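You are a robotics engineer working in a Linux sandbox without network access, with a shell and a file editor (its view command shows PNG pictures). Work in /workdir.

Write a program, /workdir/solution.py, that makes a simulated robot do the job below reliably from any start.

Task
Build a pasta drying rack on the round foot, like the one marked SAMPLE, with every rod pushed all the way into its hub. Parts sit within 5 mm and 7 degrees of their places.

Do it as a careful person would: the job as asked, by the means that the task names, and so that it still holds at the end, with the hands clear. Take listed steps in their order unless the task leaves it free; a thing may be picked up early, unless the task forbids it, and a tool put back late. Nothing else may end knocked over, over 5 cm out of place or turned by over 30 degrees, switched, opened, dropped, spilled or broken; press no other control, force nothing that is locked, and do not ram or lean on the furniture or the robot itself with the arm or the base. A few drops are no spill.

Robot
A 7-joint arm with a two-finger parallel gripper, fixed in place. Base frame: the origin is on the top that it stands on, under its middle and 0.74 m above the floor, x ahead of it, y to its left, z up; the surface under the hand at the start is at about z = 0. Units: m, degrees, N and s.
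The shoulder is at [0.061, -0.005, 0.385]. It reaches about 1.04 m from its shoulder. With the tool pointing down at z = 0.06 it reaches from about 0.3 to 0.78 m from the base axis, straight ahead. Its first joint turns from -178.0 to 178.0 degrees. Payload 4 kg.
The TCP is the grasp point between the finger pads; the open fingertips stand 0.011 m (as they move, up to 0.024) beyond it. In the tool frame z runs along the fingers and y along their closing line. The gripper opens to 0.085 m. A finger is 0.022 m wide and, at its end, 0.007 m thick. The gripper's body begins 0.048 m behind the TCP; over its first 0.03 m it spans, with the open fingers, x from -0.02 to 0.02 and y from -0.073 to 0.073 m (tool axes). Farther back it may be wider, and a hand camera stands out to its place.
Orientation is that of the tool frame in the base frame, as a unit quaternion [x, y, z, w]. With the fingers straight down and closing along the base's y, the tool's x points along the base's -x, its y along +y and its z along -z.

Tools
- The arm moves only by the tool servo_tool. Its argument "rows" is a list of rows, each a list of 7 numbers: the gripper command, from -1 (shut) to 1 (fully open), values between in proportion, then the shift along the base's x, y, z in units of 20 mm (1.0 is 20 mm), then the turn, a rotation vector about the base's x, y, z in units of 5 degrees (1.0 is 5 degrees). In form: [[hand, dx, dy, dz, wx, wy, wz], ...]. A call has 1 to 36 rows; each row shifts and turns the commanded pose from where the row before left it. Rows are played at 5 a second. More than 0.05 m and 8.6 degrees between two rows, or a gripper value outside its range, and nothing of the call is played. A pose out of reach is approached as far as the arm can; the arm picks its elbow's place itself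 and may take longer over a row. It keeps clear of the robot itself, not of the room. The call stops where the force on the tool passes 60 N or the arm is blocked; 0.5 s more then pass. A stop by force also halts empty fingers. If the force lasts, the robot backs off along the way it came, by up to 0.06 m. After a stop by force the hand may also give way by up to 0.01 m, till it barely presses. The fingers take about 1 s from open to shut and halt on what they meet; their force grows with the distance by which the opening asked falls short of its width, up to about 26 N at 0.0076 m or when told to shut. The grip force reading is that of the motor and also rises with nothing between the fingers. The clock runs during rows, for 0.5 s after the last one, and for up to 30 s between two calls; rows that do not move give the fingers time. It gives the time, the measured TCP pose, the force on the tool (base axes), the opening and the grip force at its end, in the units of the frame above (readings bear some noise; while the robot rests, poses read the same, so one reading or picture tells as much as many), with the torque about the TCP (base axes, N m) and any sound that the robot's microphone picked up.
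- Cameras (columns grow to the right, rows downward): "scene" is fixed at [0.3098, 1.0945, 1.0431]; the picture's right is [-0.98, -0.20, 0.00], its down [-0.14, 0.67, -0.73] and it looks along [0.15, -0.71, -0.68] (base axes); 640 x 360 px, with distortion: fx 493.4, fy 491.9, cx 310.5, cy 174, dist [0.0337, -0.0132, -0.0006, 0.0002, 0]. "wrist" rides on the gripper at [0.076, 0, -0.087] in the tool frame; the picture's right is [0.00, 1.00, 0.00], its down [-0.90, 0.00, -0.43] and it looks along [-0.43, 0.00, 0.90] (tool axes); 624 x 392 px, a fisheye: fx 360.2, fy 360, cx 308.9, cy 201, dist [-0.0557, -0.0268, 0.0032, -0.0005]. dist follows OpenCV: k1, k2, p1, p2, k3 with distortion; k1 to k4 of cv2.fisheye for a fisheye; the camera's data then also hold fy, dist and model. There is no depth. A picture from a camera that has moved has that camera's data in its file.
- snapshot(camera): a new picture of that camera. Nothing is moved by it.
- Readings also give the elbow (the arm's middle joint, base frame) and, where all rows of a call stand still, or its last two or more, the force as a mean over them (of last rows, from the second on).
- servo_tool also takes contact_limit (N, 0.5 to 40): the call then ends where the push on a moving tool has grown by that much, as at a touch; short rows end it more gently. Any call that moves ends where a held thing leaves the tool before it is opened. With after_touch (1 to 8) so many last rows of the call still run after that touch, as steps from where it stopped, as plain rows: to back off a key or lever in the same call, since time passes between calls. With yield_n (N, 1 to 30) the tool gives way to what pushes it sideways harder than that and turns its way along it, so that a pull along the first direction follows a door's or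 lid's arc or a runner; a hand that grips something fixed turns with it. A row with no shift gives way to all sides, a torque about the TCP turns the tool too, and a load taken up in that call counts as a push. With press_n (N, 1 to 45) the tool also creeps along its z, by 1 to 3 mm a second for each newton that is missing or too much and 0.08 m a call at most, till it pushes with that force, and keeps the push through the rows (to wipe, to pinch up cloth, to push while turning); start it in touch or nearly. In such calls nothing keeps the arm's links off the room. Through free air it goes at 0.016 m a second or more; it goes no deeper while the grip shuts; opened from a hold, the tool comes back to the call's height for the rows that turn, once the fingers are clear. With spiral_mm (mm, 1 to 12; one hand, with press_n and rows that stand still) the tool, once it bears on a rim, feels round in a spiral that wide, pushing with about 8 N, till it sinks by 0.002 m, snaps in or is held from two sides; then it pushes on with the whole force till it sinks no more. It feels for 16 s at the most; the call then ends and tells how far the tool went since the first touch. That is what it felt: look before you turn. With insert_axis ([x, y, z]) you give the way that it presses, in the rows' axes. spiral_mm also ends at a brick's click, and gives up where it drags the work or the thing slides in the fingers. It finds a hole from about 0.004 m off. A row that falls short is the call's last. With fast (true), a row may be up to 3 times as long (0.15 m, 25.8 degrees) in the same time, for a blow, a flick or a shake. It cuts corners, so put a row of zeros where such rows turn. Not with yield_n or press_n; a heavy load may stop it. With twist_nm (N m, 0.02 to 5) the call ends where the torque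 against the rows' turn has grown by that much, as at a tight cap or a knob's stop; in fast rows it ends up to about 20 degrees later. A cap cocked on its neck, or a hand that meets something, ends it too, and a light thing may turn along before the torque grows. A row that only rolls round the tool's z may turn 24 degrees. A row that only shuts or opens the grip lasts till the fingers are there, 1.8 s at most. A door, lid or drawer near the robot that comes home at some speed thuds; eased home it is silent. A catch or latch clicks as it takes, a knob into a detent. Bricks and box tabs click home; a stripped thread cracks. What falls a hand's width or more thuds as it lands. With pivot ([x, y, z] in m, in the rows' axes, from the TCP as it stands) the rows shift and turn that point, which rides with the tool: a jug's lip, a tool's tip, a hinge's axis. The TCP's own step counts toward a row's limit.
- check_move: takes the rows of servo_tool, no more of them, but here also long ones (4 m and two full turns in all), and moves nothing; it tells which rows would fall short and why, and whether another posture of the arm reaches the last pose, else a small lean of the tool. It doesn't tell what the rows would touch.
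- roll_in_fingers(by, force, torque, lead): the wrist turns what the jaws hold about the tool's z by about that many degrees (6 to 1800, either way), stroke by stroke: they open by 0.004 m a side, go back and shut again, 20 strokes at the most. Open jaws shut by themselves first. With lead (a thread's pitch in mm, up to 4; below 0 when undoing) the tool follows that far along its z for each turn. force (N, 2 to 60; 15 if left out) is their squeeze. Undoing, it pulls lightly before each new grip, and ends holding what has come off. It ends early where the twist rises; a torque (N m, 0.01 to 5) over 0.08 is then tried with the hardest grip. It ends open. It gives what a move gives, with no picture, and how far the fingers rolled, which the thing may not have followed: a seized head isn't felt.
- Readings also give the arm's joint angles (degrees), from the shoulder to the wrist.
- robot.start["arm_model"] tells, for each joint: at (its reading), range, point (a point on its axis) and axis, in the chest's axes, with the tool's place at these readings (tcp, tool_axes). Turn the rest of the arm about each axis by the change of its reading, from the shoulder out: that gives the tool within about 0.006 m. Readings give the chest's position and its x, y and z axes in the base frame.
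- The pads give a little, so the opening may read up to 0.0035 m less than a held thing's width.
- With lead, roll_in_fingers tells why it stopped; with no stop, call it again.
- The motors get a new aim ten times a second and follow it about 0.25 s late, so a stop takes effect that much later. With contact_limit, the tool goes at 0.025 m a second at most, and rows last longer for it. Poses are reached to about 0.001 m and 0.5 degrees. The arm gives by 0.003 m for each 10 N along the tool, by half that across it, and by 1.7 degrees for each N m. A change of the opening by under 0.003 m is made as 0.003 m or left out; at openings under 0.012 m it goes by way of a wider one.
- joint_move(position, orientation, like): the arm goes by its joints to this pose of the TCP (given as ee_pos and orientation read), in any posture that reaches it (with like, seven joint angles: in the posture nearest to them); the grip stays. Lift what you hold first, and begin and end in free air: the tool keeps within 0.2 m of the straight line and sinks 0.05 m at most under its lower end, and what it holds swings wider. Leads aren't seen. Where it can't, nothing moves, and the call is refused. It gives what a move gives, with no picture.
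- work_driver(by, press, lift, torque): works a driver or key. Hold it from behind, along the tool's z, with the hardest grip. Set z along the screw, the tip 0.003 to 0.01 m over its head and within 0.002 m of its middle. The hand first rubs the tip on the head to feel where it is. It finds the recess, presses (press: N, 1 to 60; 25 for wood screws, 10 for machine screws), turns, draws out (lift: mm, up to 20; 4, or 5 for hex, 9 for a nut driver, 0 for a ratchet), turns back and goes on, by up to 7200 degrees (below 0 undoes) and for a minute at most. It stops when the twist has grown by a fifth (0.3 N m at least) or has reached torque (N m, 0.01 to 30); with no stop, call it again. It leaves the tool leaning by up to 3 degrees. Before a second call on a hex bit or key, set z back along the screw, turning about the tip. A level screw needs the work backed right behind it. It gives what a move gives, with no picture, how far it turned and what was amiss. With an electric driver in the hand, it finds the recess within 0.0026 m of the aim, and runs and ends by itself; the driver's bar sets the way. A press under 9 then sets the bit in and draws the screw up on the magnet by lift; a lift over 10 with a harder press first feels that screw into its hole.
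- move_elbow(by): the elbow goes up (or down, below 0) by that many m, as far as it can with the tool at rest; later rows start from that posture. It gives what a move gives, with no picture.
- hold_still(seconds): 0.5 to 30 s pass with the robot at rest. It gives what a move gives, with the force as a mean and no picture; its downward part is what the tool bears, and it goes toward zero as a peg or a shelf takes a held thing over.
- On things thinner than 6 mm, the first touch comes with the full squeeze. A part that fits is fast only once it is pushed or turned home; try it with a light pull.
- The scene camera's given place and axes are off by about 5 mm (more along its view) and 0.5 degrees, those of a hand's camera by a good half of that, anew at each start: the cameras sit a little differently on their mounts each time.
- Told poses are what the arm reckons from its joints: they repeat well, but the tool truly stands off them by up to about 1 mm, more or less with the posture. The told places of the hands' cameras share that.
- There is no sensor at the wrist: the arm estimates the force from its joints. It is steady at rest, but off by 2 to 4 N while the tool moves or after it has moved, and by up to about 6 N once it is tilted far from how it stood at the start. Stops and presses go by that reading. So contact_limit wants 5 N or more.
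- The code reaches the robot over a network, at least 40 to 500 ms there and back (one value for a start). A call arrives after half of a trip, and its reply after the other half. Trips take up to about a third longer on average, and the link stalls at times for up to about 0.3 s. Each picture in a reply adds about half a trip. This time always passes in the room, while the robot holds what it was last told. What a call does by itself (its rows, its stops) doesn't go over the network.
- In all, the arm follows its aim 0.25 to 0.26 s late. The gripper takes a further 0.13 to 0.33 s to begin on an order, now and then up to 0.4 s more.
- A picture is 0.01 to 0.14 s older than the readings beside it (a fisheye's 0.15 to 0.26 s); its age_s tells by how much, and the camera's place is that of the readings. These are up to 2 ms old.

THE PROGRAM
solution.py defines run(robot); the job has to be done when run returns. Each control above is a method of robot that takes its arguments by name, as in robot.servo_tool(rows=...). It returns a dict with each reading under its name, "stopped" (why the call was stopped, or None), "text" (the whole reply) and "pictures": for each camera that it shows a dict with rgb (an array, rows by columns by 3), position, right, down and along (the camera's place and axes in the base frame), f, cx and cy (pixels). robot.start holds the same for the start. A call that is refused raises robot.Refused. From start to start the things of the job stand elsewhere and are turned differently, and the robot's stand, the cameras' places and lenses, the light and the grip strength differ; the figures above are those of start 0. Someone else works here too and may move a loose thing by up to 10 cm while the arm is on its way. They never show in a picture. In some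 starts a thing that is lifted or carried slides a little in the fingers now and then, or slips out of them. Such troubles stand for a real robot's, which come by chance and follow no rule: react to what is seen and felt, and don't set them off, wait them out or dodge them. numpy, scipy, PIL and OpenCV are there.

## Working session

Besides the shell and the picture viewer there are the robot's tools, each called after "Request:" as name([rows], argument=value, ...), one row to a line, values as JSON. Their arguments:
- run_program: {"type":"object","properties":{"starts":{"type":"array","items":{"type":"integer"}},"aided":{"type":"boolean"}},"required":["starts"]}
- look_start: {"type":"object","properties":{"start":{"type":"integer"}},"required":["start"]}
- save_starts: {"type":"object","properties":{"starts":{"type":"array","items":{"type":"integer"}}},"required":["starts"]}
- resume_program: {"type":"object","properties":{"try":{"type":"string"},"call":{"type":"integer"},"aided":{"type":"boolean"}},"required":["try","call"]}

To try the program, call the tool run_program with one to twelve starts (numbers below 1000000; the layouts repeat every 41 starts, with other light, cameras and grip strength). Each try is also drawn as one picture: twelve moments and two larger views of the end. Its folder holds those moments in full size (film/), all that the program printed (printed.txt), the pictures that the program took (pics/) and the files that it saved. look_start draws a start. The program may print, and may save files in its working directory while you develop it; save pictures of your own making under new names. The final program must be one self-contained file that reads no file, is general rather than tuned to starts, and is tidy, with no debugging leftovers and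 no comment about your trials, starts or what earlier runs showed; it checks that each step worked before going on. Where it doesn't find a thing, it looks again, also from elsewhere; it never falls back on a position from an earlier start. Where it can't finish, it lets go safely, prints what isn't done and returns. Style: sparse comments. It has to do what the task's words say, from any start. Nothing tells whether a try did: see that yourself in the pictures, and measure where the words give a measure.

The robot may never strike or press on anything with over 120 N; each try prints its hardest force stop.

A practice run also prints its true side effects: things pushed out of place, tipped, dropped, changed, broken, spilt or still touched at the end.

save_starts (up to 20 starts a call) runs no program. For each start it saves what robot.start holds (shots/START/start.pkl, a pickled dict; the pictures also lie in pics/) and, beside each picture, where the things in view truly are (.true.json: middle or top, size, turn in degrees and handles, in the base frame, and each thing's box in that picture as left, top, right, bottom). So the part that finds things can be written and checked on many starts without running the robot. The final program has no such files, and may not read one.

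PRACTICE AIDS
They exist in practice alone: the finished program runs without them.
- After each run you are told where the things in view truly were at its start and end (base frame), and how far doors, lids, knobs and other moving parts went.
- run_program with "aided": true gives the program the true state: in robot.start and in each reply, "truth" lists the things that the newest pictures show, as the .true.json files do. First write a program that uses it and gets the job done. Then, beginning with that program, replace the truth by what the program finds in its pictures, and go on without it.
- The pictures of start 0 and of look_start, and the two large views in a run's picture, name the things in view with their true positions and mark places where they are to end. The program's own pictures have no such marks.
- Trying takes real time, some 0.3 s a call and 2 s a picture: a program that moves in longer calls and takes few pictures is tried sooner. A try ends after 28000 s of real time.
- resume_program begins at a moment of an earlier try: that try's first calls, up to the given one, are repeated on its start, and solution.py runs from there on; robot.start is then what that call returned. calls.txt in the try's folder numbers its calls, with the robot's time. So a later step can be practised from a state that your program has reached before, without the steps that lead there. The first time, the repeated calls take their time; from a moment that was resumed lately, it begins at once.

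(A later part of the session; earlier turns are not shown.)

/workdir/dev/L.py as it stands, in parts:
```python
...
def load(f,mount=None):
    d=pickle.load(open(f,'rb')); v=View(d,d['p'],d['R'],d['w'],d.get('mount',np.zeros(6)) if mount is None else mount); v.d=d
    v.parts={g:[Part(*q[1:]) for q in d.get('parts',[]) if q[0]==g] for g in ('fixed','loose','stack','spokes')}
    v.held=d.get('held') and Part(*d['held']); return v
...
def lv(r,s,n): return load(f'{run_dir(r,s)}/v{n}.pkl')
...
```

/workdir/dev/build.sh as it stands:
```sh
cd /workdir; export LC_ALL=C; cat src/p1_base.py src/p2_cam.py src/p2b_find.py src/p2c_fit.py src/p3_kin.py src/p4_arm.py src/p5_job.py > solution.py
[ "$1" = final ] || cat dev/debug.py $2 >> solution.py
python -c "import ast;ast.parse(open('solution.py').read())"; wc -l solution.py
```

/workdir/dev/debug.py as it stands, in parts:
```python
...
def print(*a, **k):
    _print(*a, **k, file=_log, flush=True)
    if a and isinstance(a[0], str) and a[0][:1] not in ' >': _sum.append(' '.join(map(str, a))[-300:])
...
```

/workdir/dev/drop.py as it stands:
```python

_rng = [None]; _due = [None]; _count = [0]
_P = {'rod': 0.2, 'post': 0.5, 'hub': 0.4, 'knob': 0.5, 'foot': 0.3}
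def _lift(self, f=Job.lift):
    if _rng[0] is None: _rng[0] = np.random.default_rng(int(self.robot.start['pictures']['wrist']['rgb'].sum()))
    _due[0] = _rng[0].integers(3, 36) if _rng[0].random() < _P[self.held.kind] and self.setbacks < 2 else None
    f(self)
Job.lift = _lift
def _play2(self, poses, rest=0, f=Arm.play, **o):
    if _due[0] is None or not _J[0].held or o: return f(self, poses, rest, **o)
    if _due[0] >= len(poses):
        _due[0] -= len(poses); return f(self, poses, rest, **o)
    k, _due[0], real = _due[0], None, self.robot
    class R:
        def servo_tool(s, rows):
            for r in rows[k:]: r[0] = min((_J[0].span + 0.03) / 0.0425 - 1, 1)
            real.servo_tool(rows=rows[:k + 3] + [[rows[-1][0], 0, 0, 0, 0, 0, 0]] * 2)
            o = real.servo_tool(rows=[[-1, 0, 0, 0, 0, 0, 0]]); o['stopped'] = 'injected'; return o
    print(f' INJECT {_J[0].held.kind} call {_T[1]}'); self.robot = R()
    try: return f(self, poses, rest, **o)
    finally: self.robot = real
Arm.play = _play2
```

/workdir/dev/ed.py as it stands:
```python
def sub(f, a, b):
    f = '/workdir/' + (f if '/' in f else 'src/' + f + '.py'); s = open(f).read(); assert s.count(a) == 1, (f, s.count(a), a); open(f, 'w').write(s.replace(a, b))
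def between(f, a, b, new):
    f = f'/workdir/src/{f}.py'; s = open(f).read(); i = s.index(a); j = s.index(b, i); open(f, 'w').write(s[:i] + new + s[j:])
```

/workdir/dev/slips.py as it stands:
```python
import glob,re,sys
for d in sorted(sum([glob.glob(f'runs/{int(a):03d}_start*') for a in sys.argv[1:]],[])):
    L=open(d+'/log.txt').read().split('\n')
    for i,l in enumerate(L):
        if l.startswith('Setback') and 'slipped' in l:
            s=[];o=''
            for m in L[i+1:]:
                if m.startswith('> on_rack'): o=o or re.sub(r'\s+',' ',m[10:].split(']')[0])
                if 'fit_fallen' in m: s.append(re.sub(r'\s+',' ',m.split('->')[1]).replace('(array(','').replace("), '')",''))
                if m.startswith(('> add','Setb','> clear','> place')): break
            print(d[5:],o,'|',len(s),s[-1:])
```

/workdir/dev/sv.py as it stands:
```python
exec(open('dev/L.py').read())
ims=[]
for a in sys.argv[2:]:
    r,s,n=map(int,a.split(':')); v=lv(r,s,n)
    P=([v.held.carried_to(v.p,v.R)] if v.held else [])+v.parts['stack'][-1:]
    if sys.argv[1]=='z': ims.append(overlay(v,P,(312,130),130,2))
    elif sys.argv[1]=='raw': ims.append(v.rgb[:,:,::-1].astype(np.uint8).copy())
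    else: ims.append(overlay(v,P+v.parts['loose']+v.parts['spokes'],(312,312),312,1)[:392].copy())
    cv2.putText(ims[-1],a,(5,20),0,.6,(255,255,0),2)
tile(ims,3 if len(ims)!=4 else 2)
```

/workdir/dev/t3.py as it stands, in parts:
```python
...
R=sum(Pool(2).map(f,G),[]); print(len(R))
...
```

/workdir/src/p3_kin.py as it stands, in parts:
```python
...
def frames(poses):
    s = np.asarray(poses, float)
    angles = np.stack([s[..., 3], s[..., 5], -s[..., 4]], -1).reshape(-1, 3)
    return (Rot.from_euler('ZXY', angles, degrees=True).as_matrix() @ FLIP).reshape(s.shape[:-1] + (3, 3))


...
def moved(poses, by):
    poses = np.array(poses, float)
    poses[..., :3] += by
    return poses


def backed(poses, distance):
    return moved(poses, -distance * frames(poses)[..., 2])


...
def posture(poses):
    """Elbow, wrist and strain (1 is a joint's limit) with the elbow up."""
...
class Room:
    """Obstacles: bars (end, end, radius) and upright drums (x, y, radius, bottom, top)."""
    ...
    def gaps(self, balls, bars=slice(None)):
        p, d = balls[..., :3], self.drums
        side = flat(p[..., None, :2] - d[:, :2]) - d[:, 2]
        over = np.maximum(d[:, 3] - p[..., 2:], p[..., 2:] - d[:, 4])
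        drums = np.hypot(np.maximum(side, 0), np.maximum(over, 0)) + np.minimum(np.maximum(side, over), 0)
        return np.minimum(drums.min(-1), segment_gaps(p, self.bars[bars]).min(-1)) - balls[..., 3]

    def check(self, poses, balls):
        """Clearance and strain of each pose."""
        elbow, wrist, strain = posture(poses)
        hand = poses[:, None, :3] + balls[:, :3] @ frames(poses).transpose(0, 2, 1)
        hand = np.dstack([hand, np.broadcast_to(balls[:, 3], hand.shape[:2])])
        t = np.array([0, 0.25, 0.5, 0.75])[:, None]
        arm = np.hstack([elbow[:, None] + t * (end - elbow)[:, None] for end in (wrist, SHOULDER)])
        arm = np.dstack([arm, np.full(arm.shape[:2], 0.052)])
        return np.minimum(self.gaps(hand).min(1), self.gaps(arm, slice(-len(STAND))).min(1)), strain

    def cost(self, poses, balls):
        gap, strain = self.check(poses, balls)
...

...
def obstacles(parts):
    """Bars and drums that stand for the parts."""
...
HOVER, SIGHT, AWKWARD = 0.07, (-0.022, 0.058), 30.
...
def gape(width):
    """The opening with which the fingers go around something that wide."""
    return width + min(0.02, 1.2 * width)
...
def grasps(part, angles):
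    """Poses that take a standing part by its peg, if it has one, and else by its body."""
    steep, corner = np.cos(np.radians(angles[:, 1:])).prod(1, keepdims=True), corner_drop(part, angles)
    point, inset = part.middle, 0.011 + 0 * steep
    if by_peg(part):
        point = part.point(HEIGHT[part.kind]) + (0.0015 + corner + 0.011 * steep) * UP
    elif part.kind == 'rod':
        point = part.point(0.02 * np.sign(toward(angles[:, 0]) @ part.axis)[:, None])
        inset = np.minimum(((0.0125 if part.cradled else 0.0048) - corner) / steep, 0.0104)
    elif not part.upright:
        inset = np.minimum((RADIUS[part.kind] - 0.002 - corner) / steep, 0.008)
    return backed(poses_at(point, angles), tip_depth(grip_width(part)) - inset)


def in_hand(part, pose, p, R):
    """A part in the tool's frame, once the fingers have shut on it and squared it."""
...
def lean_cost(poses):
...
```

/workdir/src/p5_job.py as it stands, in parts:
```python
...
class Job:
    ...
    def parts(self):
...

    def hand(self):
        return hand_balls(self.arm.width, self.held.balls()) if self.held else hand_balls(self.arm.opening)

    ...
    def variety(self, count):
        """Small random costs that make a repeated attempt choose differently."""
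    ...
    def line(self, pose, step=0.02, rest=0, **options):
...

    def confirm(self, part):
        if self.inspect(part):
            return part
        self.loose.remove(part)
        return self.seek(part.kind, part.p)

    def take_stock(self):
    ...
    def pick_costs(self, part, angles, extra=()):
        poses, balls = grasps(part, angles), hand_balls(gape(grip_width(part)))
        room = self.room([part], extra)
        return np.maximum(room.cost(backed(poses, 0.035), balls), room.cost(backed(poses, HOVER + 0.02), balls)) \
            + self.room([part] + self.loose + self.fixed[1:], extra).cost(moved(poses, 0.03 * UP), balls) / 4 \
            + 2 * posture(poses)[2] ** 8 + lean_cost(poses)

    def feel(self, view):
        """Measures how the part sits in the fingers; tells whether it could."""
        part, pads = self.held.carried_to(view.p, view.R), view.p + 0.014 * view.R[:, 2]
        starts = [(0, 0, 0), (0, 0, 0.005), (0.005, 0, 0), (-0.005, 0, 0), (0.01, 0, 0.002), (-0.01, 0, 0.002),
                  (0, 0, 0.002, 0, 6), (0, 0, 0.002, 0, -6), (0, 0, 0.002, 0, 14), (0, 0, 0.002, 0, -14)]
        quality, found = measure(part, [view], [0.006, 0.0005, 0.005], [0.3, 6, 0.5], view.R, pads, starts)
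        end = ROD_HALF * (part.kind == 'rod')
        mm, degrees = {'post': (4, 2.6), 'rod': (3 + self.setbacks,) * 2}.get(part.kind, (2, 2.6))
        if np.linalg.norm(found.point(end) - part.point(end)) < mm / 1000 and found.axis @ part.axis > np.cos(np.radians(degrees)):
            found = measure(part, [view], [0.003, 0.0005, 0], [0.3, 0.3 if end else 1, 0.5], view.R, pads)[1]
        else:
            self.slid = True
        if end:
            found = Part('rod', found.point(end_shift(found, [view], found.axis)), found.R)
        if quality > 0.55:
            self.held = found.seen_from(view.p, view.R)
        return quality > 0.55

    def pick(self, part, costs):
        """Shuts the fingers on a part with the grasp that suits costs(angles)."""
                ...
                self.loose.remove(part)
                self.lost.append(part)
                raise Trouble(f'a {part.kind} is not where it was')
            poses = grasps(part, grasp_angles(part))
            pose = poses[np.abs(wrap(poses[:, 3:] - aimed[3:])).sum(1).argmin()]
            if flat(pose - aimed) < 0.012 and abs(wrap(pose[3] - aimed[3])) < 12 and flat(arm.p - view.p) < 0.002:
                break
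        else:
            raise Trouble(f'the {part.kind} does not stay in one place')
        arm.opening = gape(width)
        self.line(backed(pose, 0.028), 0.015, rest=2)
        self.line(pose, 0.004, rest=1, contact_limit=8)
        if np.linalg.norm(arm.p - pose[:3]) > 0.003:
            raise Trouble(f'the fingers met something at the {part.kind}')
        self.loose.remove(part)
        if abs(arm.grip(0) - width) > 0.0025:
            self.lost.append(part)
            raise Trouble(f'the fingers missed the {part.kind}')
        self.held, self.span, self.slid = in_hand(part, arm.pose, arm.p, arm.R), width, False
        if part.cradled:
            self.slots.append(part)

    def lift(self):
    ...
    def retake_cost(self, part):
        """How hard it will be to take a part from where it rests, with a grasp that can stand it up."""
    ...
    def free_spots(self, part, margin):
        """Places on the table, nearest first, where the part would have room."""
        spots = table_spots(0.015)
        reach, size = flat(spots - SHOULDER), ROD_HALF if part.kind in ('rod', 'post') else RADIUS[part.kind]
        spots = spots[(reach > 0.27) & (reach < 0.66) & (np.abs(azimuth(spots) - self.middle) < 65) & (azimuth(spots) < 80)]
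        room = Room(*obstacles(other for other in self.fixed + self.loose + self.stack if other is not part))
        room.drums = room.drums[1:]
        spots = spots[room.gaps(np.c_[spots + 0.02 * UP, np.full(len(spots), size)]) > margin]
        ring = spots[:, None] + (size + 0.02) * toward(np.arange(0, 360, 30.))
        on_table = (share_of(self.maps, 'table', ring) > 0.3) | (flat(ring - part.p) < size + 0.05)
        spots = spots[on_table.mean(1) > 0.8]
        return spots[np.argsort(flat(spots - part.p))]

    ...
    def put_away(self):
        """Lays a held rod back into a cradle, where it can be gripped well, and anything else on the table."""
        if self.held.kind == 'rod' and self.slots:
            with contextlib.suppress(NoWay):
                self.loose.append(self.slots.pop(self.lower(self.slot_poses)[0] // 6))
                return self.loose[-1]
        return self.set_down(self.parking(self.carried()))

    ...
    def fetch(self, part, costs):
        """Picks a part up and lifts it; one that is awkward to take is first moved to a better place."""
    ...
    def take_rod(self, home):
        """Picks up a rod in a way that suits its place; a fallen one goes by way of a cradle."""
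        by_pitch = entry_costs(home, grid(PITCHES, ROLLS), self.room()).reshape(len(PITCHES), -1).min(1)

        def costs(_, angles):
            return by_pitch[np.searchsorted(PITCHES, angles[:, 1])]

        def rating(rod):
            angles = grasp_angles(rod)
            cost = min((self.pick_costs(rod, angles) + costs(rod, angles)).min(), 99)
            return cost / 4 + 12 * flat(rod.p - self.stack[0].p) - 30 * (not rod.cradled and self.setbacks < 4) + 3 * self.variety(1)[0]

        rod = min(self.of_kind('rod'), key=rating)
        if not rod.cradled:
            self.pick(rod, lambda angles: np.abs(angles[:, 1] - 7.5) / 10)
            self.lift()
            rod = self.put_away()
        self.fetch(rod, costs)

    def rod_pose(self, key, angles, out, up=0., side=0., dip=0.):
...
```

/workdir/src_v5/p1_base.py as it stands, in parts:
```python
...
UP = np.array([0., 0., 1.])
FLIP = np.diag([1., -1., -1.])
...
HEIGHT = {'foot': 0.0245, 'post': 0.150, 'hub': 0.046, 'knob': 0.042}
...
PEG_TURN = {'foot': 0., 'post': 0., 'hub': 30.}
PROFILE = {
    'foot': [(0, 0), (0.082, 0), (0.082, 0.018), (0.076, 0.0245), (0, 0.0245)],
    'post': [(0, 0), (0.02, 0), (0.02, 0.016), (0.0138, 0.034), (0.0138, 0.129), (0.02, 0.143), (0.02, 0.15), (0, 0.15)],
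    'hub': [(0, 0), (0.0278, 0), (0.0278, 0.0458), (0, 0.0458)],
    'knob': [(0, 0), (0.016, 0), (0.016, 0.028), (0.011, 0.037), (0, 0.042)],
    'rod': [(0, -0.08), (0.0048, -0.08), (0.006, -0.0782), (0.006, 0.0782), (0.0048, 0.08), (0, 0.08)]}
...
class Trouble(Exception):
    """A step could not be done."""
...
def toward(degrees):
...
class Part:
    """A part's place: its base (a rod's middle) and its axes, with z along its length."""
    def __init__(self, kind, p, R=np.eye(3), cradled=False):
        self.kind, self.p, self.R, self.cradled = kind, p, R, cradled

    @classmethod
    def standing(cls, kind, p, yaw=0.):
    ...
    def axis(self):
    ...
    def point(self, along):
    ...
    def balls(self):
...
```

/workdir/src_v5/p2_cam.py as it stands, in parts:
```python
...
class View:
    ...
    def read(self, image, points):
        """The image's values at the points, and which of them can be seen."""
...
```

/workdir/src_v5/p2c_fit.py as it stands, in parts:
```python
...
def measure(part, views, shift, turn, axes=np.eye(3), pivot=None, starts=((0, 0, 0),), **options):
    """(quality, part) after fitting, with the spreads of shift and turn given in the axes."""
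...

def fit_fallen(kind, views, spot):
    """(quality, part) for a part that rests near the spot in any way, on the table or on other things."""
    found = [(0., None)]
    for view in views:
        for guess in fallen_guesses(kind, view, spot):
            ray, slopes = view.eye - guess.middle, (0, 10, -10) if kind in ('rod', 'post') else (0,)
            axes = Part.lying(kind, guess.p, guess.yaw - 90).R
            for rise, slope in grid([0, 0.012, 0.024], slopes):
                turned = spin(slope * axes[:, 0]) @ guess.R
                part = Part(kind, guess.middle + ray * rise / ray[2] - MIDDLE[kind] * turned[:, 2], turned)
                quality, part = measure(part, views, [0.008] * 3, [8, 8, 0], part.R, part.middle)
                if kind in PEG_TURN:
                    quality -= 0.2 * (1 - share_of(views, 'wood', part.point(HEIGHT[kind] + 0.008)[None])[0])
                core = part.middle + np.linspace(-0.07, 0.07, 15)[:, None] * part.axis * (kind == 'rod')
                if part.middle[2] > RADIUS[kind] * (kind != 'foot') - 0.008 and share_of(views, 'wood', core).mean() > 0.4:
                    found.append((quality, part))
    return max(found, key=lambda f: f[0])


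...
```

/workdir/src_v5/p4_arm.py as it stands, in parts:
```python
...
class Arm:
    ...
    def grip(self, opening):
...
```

View /workdir/pics/a.png

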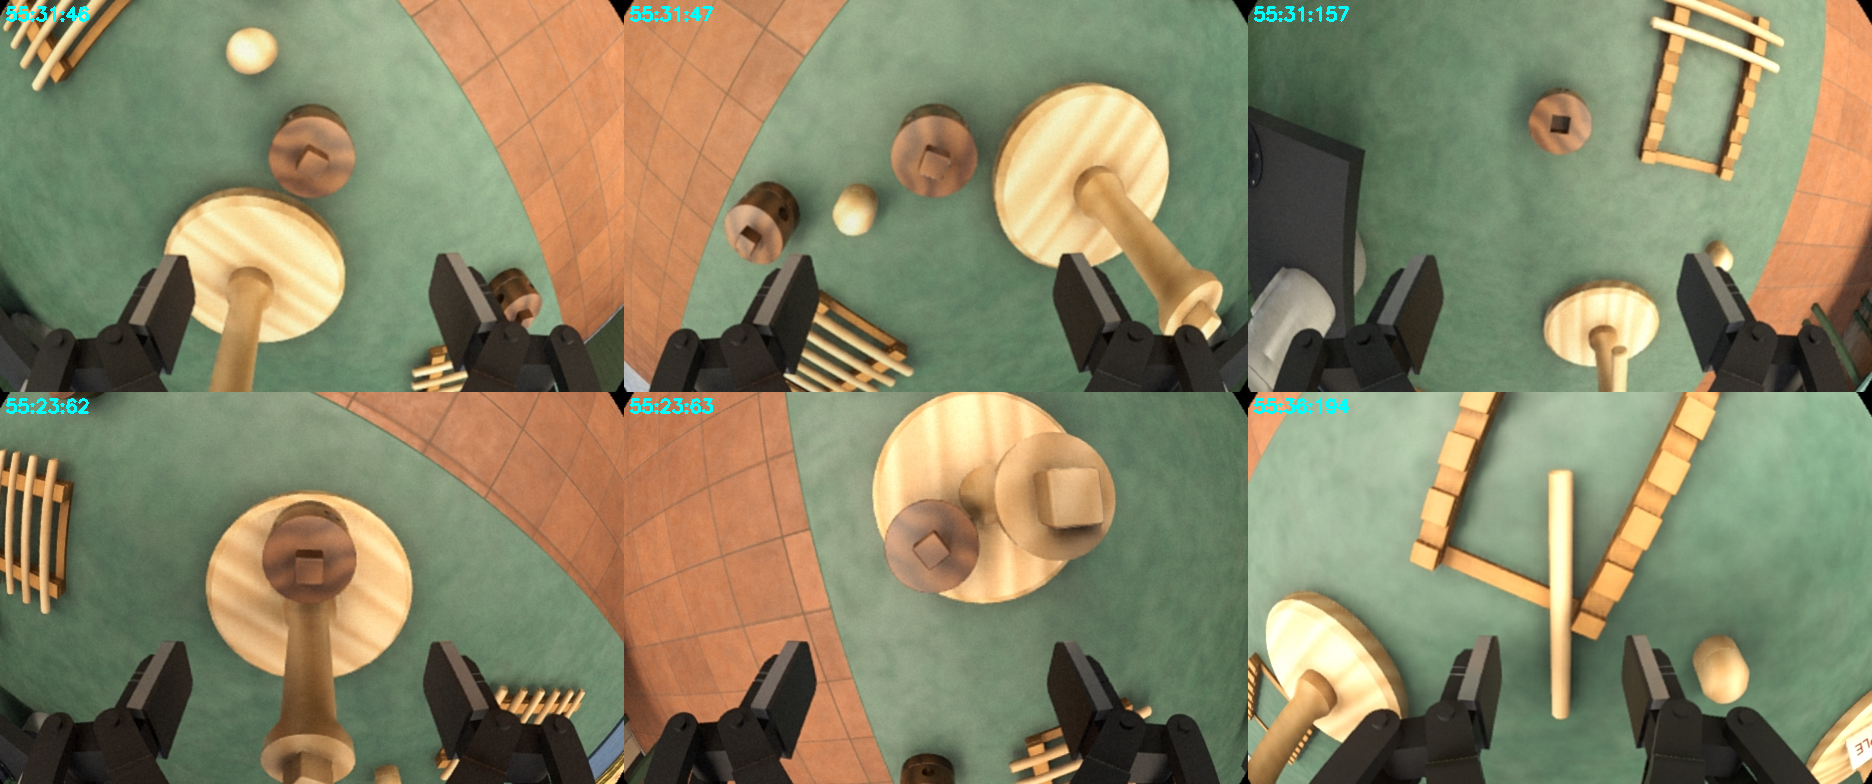

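```bash
cd /workdir && cat > /tmp/e3.py <<'EOF'
exec(open('/workdir/dev/ed.py').read())
sub('p2c_fit','''def fit_fallen(kind, views, spot):''','''def shows_socket(part, views):
    """Tells whether the middle of what is taken for a part's underside is dark."""
    points = part.p + np.array([0.002, 0.013])[:, None, None] * toward(np.arange(0, 360, 30.)) @ part.R.T
    middle, ring = sum(view.read(view.smooth[..., 0], points)[0].mean(1) for view in views)
    return middle < 0.7 * ring


def fit_fallen(kind, views, spot):''')
sub('p2c_fit','''                core = part.middle +''','''                if kind != 'rod' and part.axis[2] < -0.7:
                    quality *= 1.15 if shows_socket(part, views) else 0.6
                core = part.middle +''')
sub('p1_base',"self.kind, self.p, self.R, self.cradled = kind, p, R, cradled\n","self.kind, self.p, self.R, self.cradled = kind, p, R, cradled\n        self.off_middle = 0.02\n")
sub('p3_kin',"part.point(0.02 * np.sign(","part.point(part.off_middle * np.sign(")
sub('p3_kin','''        hand = poses[:, None, :3] + balls[:, :3] @ frames(poses).transpose(0, 2, 1)
        hand = np.dstack([hand, np.broadcast_to(balls[:, 3], hand.shape[:2])])
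''','')
sub('p3_kin','self.gaps(hand).min(1)','self.hand_gaps(poses, balls)')
sub('p3_kin','''    def check(self, poses, balls):''','''    def hand_gaps(self, poses, balls):
        hand = poses[:, None, :3] + balls[:, :3] @ frames(poses).transpose(0, 2, 1)
        return self.gaps(np.dstack([hand, np.broadcast_to(balls[:, 3], hand.shape[:2])])).min(1)

    def check(self, poses, balls):''')
sub('p5_job','''    def hand(self):''','''    def clutter(self, without):
        """What is on the table, without the table itself."""
        room = Room(*obstacles(part for part in self.parts() if part is not without))
        room.drums = room.drums[1:]
        return room

    def hand(self):''')
sub('p5_job','''        room = Room(*obstacles(other for other in self.fixed + self.loose + self.stack if other is not part))
        room.drums = room.drums[1:]
        spots = spots[room.gaps(''','''        spots = spots[self.clutter(part).gaps(''')
between('p5_job',"        return np.maximum(room.cost(backed(poses, 0.035)","\n    def feel(","""        cost = np.maximum(room.cost(backed(poses, 0.035), balls), room.cost(backed(poses, HOVER + 0.02), balls))
        cost += self.room([part] + self.loose + self.fixed[1:], extra).cost(moved(poses, 0.03 * UP), balls) / 4
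        if not (part.upright or part.cradled):
            cost += 300 * np.maximum(0.004 - self.clutter(part).hand_gaps(poses, balls), 0)
        return cost + 2 * posture(poses)[2] ** 8 + lean_cost(poses)
""")
sub('p5_job','''                self.loose.remove(part)
                self.lost.append(part)
                raise Trouble(f'a {part.kind} is not where it was')''','''                raise self.loss(part, f'a {part.kind} is not where it was')''')
between('p5_job',"            raise Trouble(f'the {part.kind} does not stay in one place')","        self.held, self.span, self.slid = in_hand(","""            raise self.loss(part, f'the {part.kind} does not stay in one place')
        arm.opening = gape(width)
        self.line(backed(pose, 0.028), 0.015, rest=2)
        self.line(pose, 0.004, rest=1, contact_limit=8)
        if np.linalg.norm(arm.p - pose[:3]) > 0.003:
            excuse = f'the fingers met something at the {part.kind}'
            raise Trouble(excuse) if part.cradled else self.loss(part, excuse)
        if abs(arm.grip(0) - width) > 0.0025:
            raise self.loss(part, f'the fingers missed the {part.kind}')
        self.loose.remove(part)
""")
sub('p5_job','''    def confirm(self, part):''','''    def loss(self, part, excuse):
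        """Notes that a part has to be looked for again."""
        self.loose.remove(part)
        self.lost.append(part)
        return Trouble(excuse)

    def confirm(self, part):''')
sub('p5_job','''        if not rod.cradled:
            self.pick(rod, lambda angles: np.abs(angles[:, 1] - 7.5) / 10)
            self.lift()
            rod = self.put_away()
        self.fetch(rod, costs)
''','''        for _ in range(2):
            if not rod.cradled:
                rod = self.retrieve(rod)
        self.fetch(rod, costs)

    def retrieve(self, rod):
        """Takes a fallen rod where the fingers have room, and puts it away."""
        offsets, costs = np.array([0.02, 0.01, 0., 0.04, 0.055, 0.068]), []
        for rod.off_middle in offsets:
            costs.append(self.retake_cost(rod) + (rod.off_middle > 0.03))
        rod.off_middle = offsets[np.argmin(costs + self.variety(len(costs)))]
        self.pick(rod, lambda angles: np.abs(angles[:, 1] - 7.5) / 10)
        self.lift()
        return self.put_away()
''')
sub('p5_job',"if self.held.kind == 'rod' and self.slots:","if self.held.kind == 'rod' and self.slots and abs((self.held.p - 0.016 * UP) @ self.held.axis) < 0.031:")
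EOF
python /tmp/e3.py && cat > /tmp/t1.py <<'EOF'
exec(open('/workdir/dev/L.py').read())
import re
for d in sorted(glob.glob('/workdir/runs/0[345]*_start*')):
    if not os.path.exists(d+'/log.txt'): continue
    for m in re.finditer(r'fit_fallen (hub|knob) \[v(\d+),v(\d+)\] \[([^\]]*)\] -> \[(0\.[6-9]|1\.)',open(d+'/log.txt').read()):
        if not os.path.exists(f'{d}/v{m[2]}.pkl'): continue
        V=[load(f'{d}/v{m[k]}.pkl') for k in (2,3)]
        q,p=fit_fallen(m[1],V,np.array(m[4].split(),float))
        f=p if p.axis[2]<0 else Part(p.kind,p.point(HEIGHT[p.kind]),p.R@FLIP)
        points = f.p + np.array([0.002, 0.013])[:, None, None] * toward(np.arange(0, 360, 30.)) @ f.R.T
        a,b = sum(view.read(view.smooth[..., 0], points)[0].mean(1) for view in V)
        if abs(p.axis[2])>.5: print(d[14:],m[1],m[2],round(q,2),p.p[2].round(3),p.axis[2].round(2),round(float(a/b),2),end=' | ')
EOF
python /tmp/t1.py
```

```text
032_start1 hub 38 0.92 -0.002 1.0 1.07 | 032_start1 knob 191 0.59 -0.004 0.99 1.32 | 032_start1 knob 195 0.55 0.043 -1.0 0.69 | 032_start1 knob 231 0.77 0.037 -1.0 0.3 | 032_start2 hub 58 0.93 -0.0 1.0 0.8 | 032_start2 hub 79 0.82 0.003 0.99 1.05 | 032_start2 hub 81 0.95 0.003 0.99 0.97 | 032_start5 hub 51 0.91 -0.0 1.0 0.92 | 032_start5 hub 99 0.78 0.002 1.0 0.87 | 032_start5 hub 101 0.78 -0.0 1.0 1.13 | 032_start5 hub 172 0.9 0.001 1.0 0.93 | 032_start5 hub 174 0.89 -0.0 1.0 0.98 | 037_start11 hub 129 0.86 0.0 1.0 1.31 | 038_start17 hub 25 0.89 0.0 1.0 1.16 | 038_start17 hub 27 0.87 0.0 1.0 1.21 | 038_start19 hub 101 0.95 0.0 1.0 1.12 | 038_start19 hub 103 0.94 -0.0 1.0 1.06 | 038_start22 hub 104 0.92 -0.001 1.0 1.06 | 038_start22 hub 106 0.89 -0.001 1.0 1.12 | 038_start23 hub 30 0.88 -0.0 1.0 1.15 | 038_start23 hub 32 0.93 -0.0 1.0 1.17 | 047_start27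 hub 72 0.93 -0.0 1.0 1.13 | 047_start27 hub 74 0.9 -0.0 1.0 1.16 | 048_start32 knob 27 0.95 -0.0 1.0 1.13 | 048_start32 knob 29 1.0 0.0 1.0 1.21 | 048_start4 knob 244 0.52 0.026 1.0 1.03 | 051_start46 hub 40 0.9 0.001 1.0 1.02 | 051_start46 hub 42 0.84 -0.0 1.0 1.03 | 052_start45 hub 95 0.89 -0.0 1.0 1.11 | 052_start45 hub 97 0.88 -0.0 1.0 1.16 | 052_start48 hub 28 0.95 -0.001 1.0 1.08 | 052_start48 hub 30 0.89 0.0 1.0 1.03 | 052_start75 hub 43 0.96 -0.001 1.0 0.91 | 052_start75 hub 45 0.95 -0.0 1.0 0.89 | 052_start78 hub 126 0.9 -0.001 1.0 1.02 | 052_start78 hub 128 0.92 -0.0 1.0 0.78 | 055_start17 hub 26 0.92 -0.001 1.0 1.24 | 055_start17 hub 28 0.92 0.0 1.0 0.89 | 055_start17 hub 35 0.86 0.0 1.0 0.94 | 055_start17 hub 37 0.87 -0.0 1.0 1.15 | 055_start23 hub 60 0.93 0.024 1.0 1.11 | 055_start23 hub 62 0.7 0.02 1.0 0.99 | 055_start31 hub 44 0.92 -0.0 1.0 1.1 | 055_start31 hub 46 0.9 0.0 1.0 1.13 | 055_start9 knob 212 0.6 -0.001 1.0 1.01 | 055_start9 knob 257 0.48 -0.001 1.0 0.92 | 
```

```bash
cd /workdir && cat > /tmp/e4.py <<'EOF'
exec(open('/workdir/dev/ed.py').read())
between('p2c_fit','def shows_socket(','def fit_fallen(','''def socket_is_up(part, views):
    """Tells whether the upper end of a part is dark in the middle."""
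    face = part.point(HEIGHT[part.kind] * (part.axis[2] > 0))
    points = face + np.array([0.002, 0.013])[:, None, None] * toward(np.arange(0, 360, 30.)) @ part.R.T
    middle, ring = sum(view.read(view.smooth[..., 0], points)[0].mean(1) for view in views)
    return middle < 0.6 * ring


''')
sub('p2c_fit','''                if kind != 'rod' and part.axis[2] < -0.7:
                    quality *= 1.15 if shows_socket(part, views) else 0.6
''','')
sub('p2c_fit','''                if kind in PEG_TURN:
                    quality -= 0.2''','''                if kind != 'rod' and abs(part.axis[2]) > 0.7 and socket_is_up(part, views) != (part.axis[2] < 0):
                    part = Part(kind, part.point(HEIGHT[kind]), part.R @ FLIP)
                    quality, part = measure(part, views, [0.008] * 3, [8, 8, 0], part.R, part.middle)
                if kind in PEG_TURN:
                    quality -= 0.2''')
EOF
python /tmp/e4.py && cat > /tmp/t1.py <<'EOF'
exec(open('/workdir/dev/L.py').read())
for r,s,a,b,k,sp in [(55,31,46,47,'hub',(.559,.131)),(55,31,156,157,'hub',(.294,.301)),(55,31,158,157,'hub',(.294,.301)),(55,23,62,63,'hub',(.485,-.229)),(55,23,238,239,'hub',(.592,.284)),(55,23,241,242,'hub',(.592,.284)),(48,32,27,28,'knob',None),(32,1,231,232,'knob',None),(52,80,90,91,'hub',(.21,.357))]:
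    V=[lv(r,s,n) for n in (a,b)]
    spot=np.r_[sp,0] if sp else V[0].p-V[0].R[:,2]*V[0].p[2]/V[0].R[2,2]
    q,p=fit_fallen(k,V,spot)
    points = p.point(HEIGHT[k]*(p.axis[2]>0)) + np.array([0.002, 0.013])[:, None, None] * toward(np.arange(0, 360, 30.)) @ p.R.T
    x,y = sum(view.read(view.smooth[..., 0], points)[0].mean(1) for view in V)
    print(r,s,a,k,round(q,2),p.p.round(3),p.axis.round(2),round(float(x/y),2))
EOF
python /tmp/t1.py
```

```text
55 31 46 hub 0.91 [0.56  0.131 0.   ] [0. 0. 1.] 1.13
55 31 156 hub 0.86 [0.295 0.3   0.061] [-0.   -0.01 -1.  ] 0.46
55 31 158 hub 0.9 [0.294 0.3   0.061] [-0. -0. -1.] 0.37
55 23 62 hub 0.97 [ 0.485 -0.229  0.023] [ 0. -0.  1.] 1.08
55 23 238 hub 0.92 [0.594 0.286 0.061] [ 0. -0. -1.] 0.42
55 23 241 hub 0.24 [ 0.453  0.146 -0.   ] [-0.   -0.01  1.  ] 1.04
48 32 27 knob 0.95 [ 0.68   0.134 -0.   ] [-0.02  0.03  1.  ] 1.13
32 1 231 knob 0.76 [ 0.208 -0.581  0.009] [ 0.03 -0.05  1.  ] 0.72
52 80 90 hub 0.91 [0.21  0.358 0.027] [-0.66 -0.75 -0.  ] 1.07
```

```bash
cd /workdir && grep 'fit_fallen knob \[v231' runs/032_start1/log.txt; python dev/sv.py raw 32:1:231 32:1:232
```

```text
    fit_fallen knob [v231,v232] [ 0.2084 -0.5755  0.    ] -> [0.6897,knob[ 209.2 -581.2    8.8]y90.0] (array([-0.  , -0.05,  1.  ]), '')
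```

View /workdir/pics/a.png

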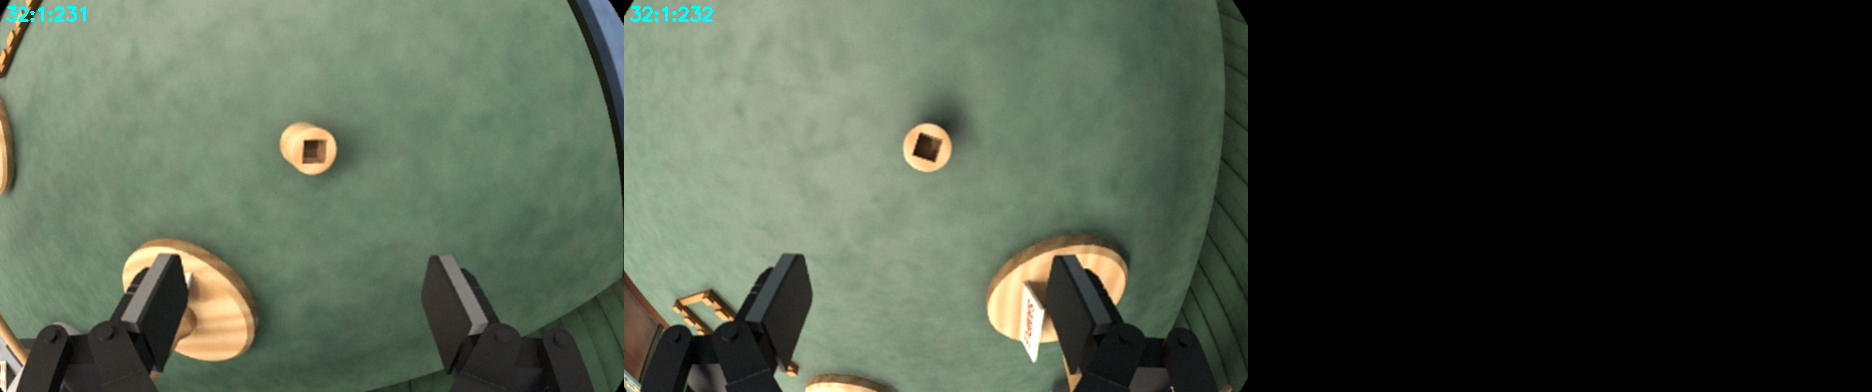

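```bash
cd /workdir && cat > /tmp/e5.py <<'EOF'
exec(open('/workdir/dev/ed.py').read())
sub('p2c_fit',"face = part.point(HEIGHT[part.kind] * (part.axis[2] > 0))","face = part.point(max(z for r, z in PROFILE[part.kind] if r > 0.015) * (part.axis[2] > 0))")
EOF
python /tmp/e5.py && python /tmp/t1.py | grep knob; python dev/slips.py 45 46 47 48 49 50 51 52 2>&1 | cut -c1-200 | head -40
```

```text
48 32 27 knob 0.95 [ 0.68   0.134 -0.   ] [-0.02  0.03  1.  ] 1.13
32 1 231 knob 0.66 [ 0.209 -0.583  0.037] [-0.05  0.08 -1.  ] 0.3
047_start20 rod[539.1 127.6 364.4 | 4 [' [0.9328,rod[ 535.4 -127.4 6.1]y85.1] [ 0.08, 1. , -0.02]']
047_start27 hub[ 61.7 357.9 15.3 | 2 [' [0.9000,hub[ 62.2 358.8 -0.1]y90.0] [ 0., -0., 1.]']
052_start45 hub[263.8 388.3 145.  | 2 [' [0.8800,hub[243.9 399.8 -0.2]y90.0] [0., 0., 1.]']
052_start48 hub[385.3 210. 13.  | 2 [' [0.8900,hub[383.8 209.1 0.2]y90.0] [ 0., -0., 1.]']
052_start75 knob[424.7 161.9 74.1 | 2 [' [0.9020,knob[422.8 172.2 15.6]y176.0] [0.07, 1. , 0.05]']
052_start78 hub[172. 117.2 19.4 | 2 [' [0.9216,hub[170.1 115.1 -0.2]y90.0 ax[0.004 0.008 1. ]] [0. , 0.01, 1. ]']
052_start80 post[500.8 340.9 15.2 | 2 [' [0.9038,post[500.6 341.7 0.6]y90.0] [-0., 0., 1.]']
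052_start80 hub[209.6 307.1 219.3 | 2 [' [0.9126,hub[210. 357.6 27. ]y-41.2] [-0.66, -0.75, -0. ]']
```

```bash
cd /workdir && OMP_NUM_THREADS=1 python dev/fake.py 4 10 6 16 | tail -7 && sed -i "s/'rod': 0.2, 'post': 0.5, 'hub': 0.4, 'knob': 0.5, 'foot': 0.3/'rod': 0.08, 'post': 0.35, 'hub': 0.5, 'knob': 0.5, 'foot': 0.3/" dev/drop.py && bash dev/build.sh dbg dev/drop.py
```

```text
051_start54 rod v109 s14 tilt90 az-37 r0.56 dir-48 rack0.19 n11 picks 0 the rod is out of reach.
post 4 / 4 picks [0 0 2 2] setbacks [4] t 1.3
hub 10 / 10 picks [0 0 7 3] setbacks [10] t 2.7
knob 6 / 6 picks [0 0 1 5] setbacks [6] t 4.3
rod 15 / 16 picks [ 0  0 10  5] setbacks [15] t 1.2
2022 solution.py
```

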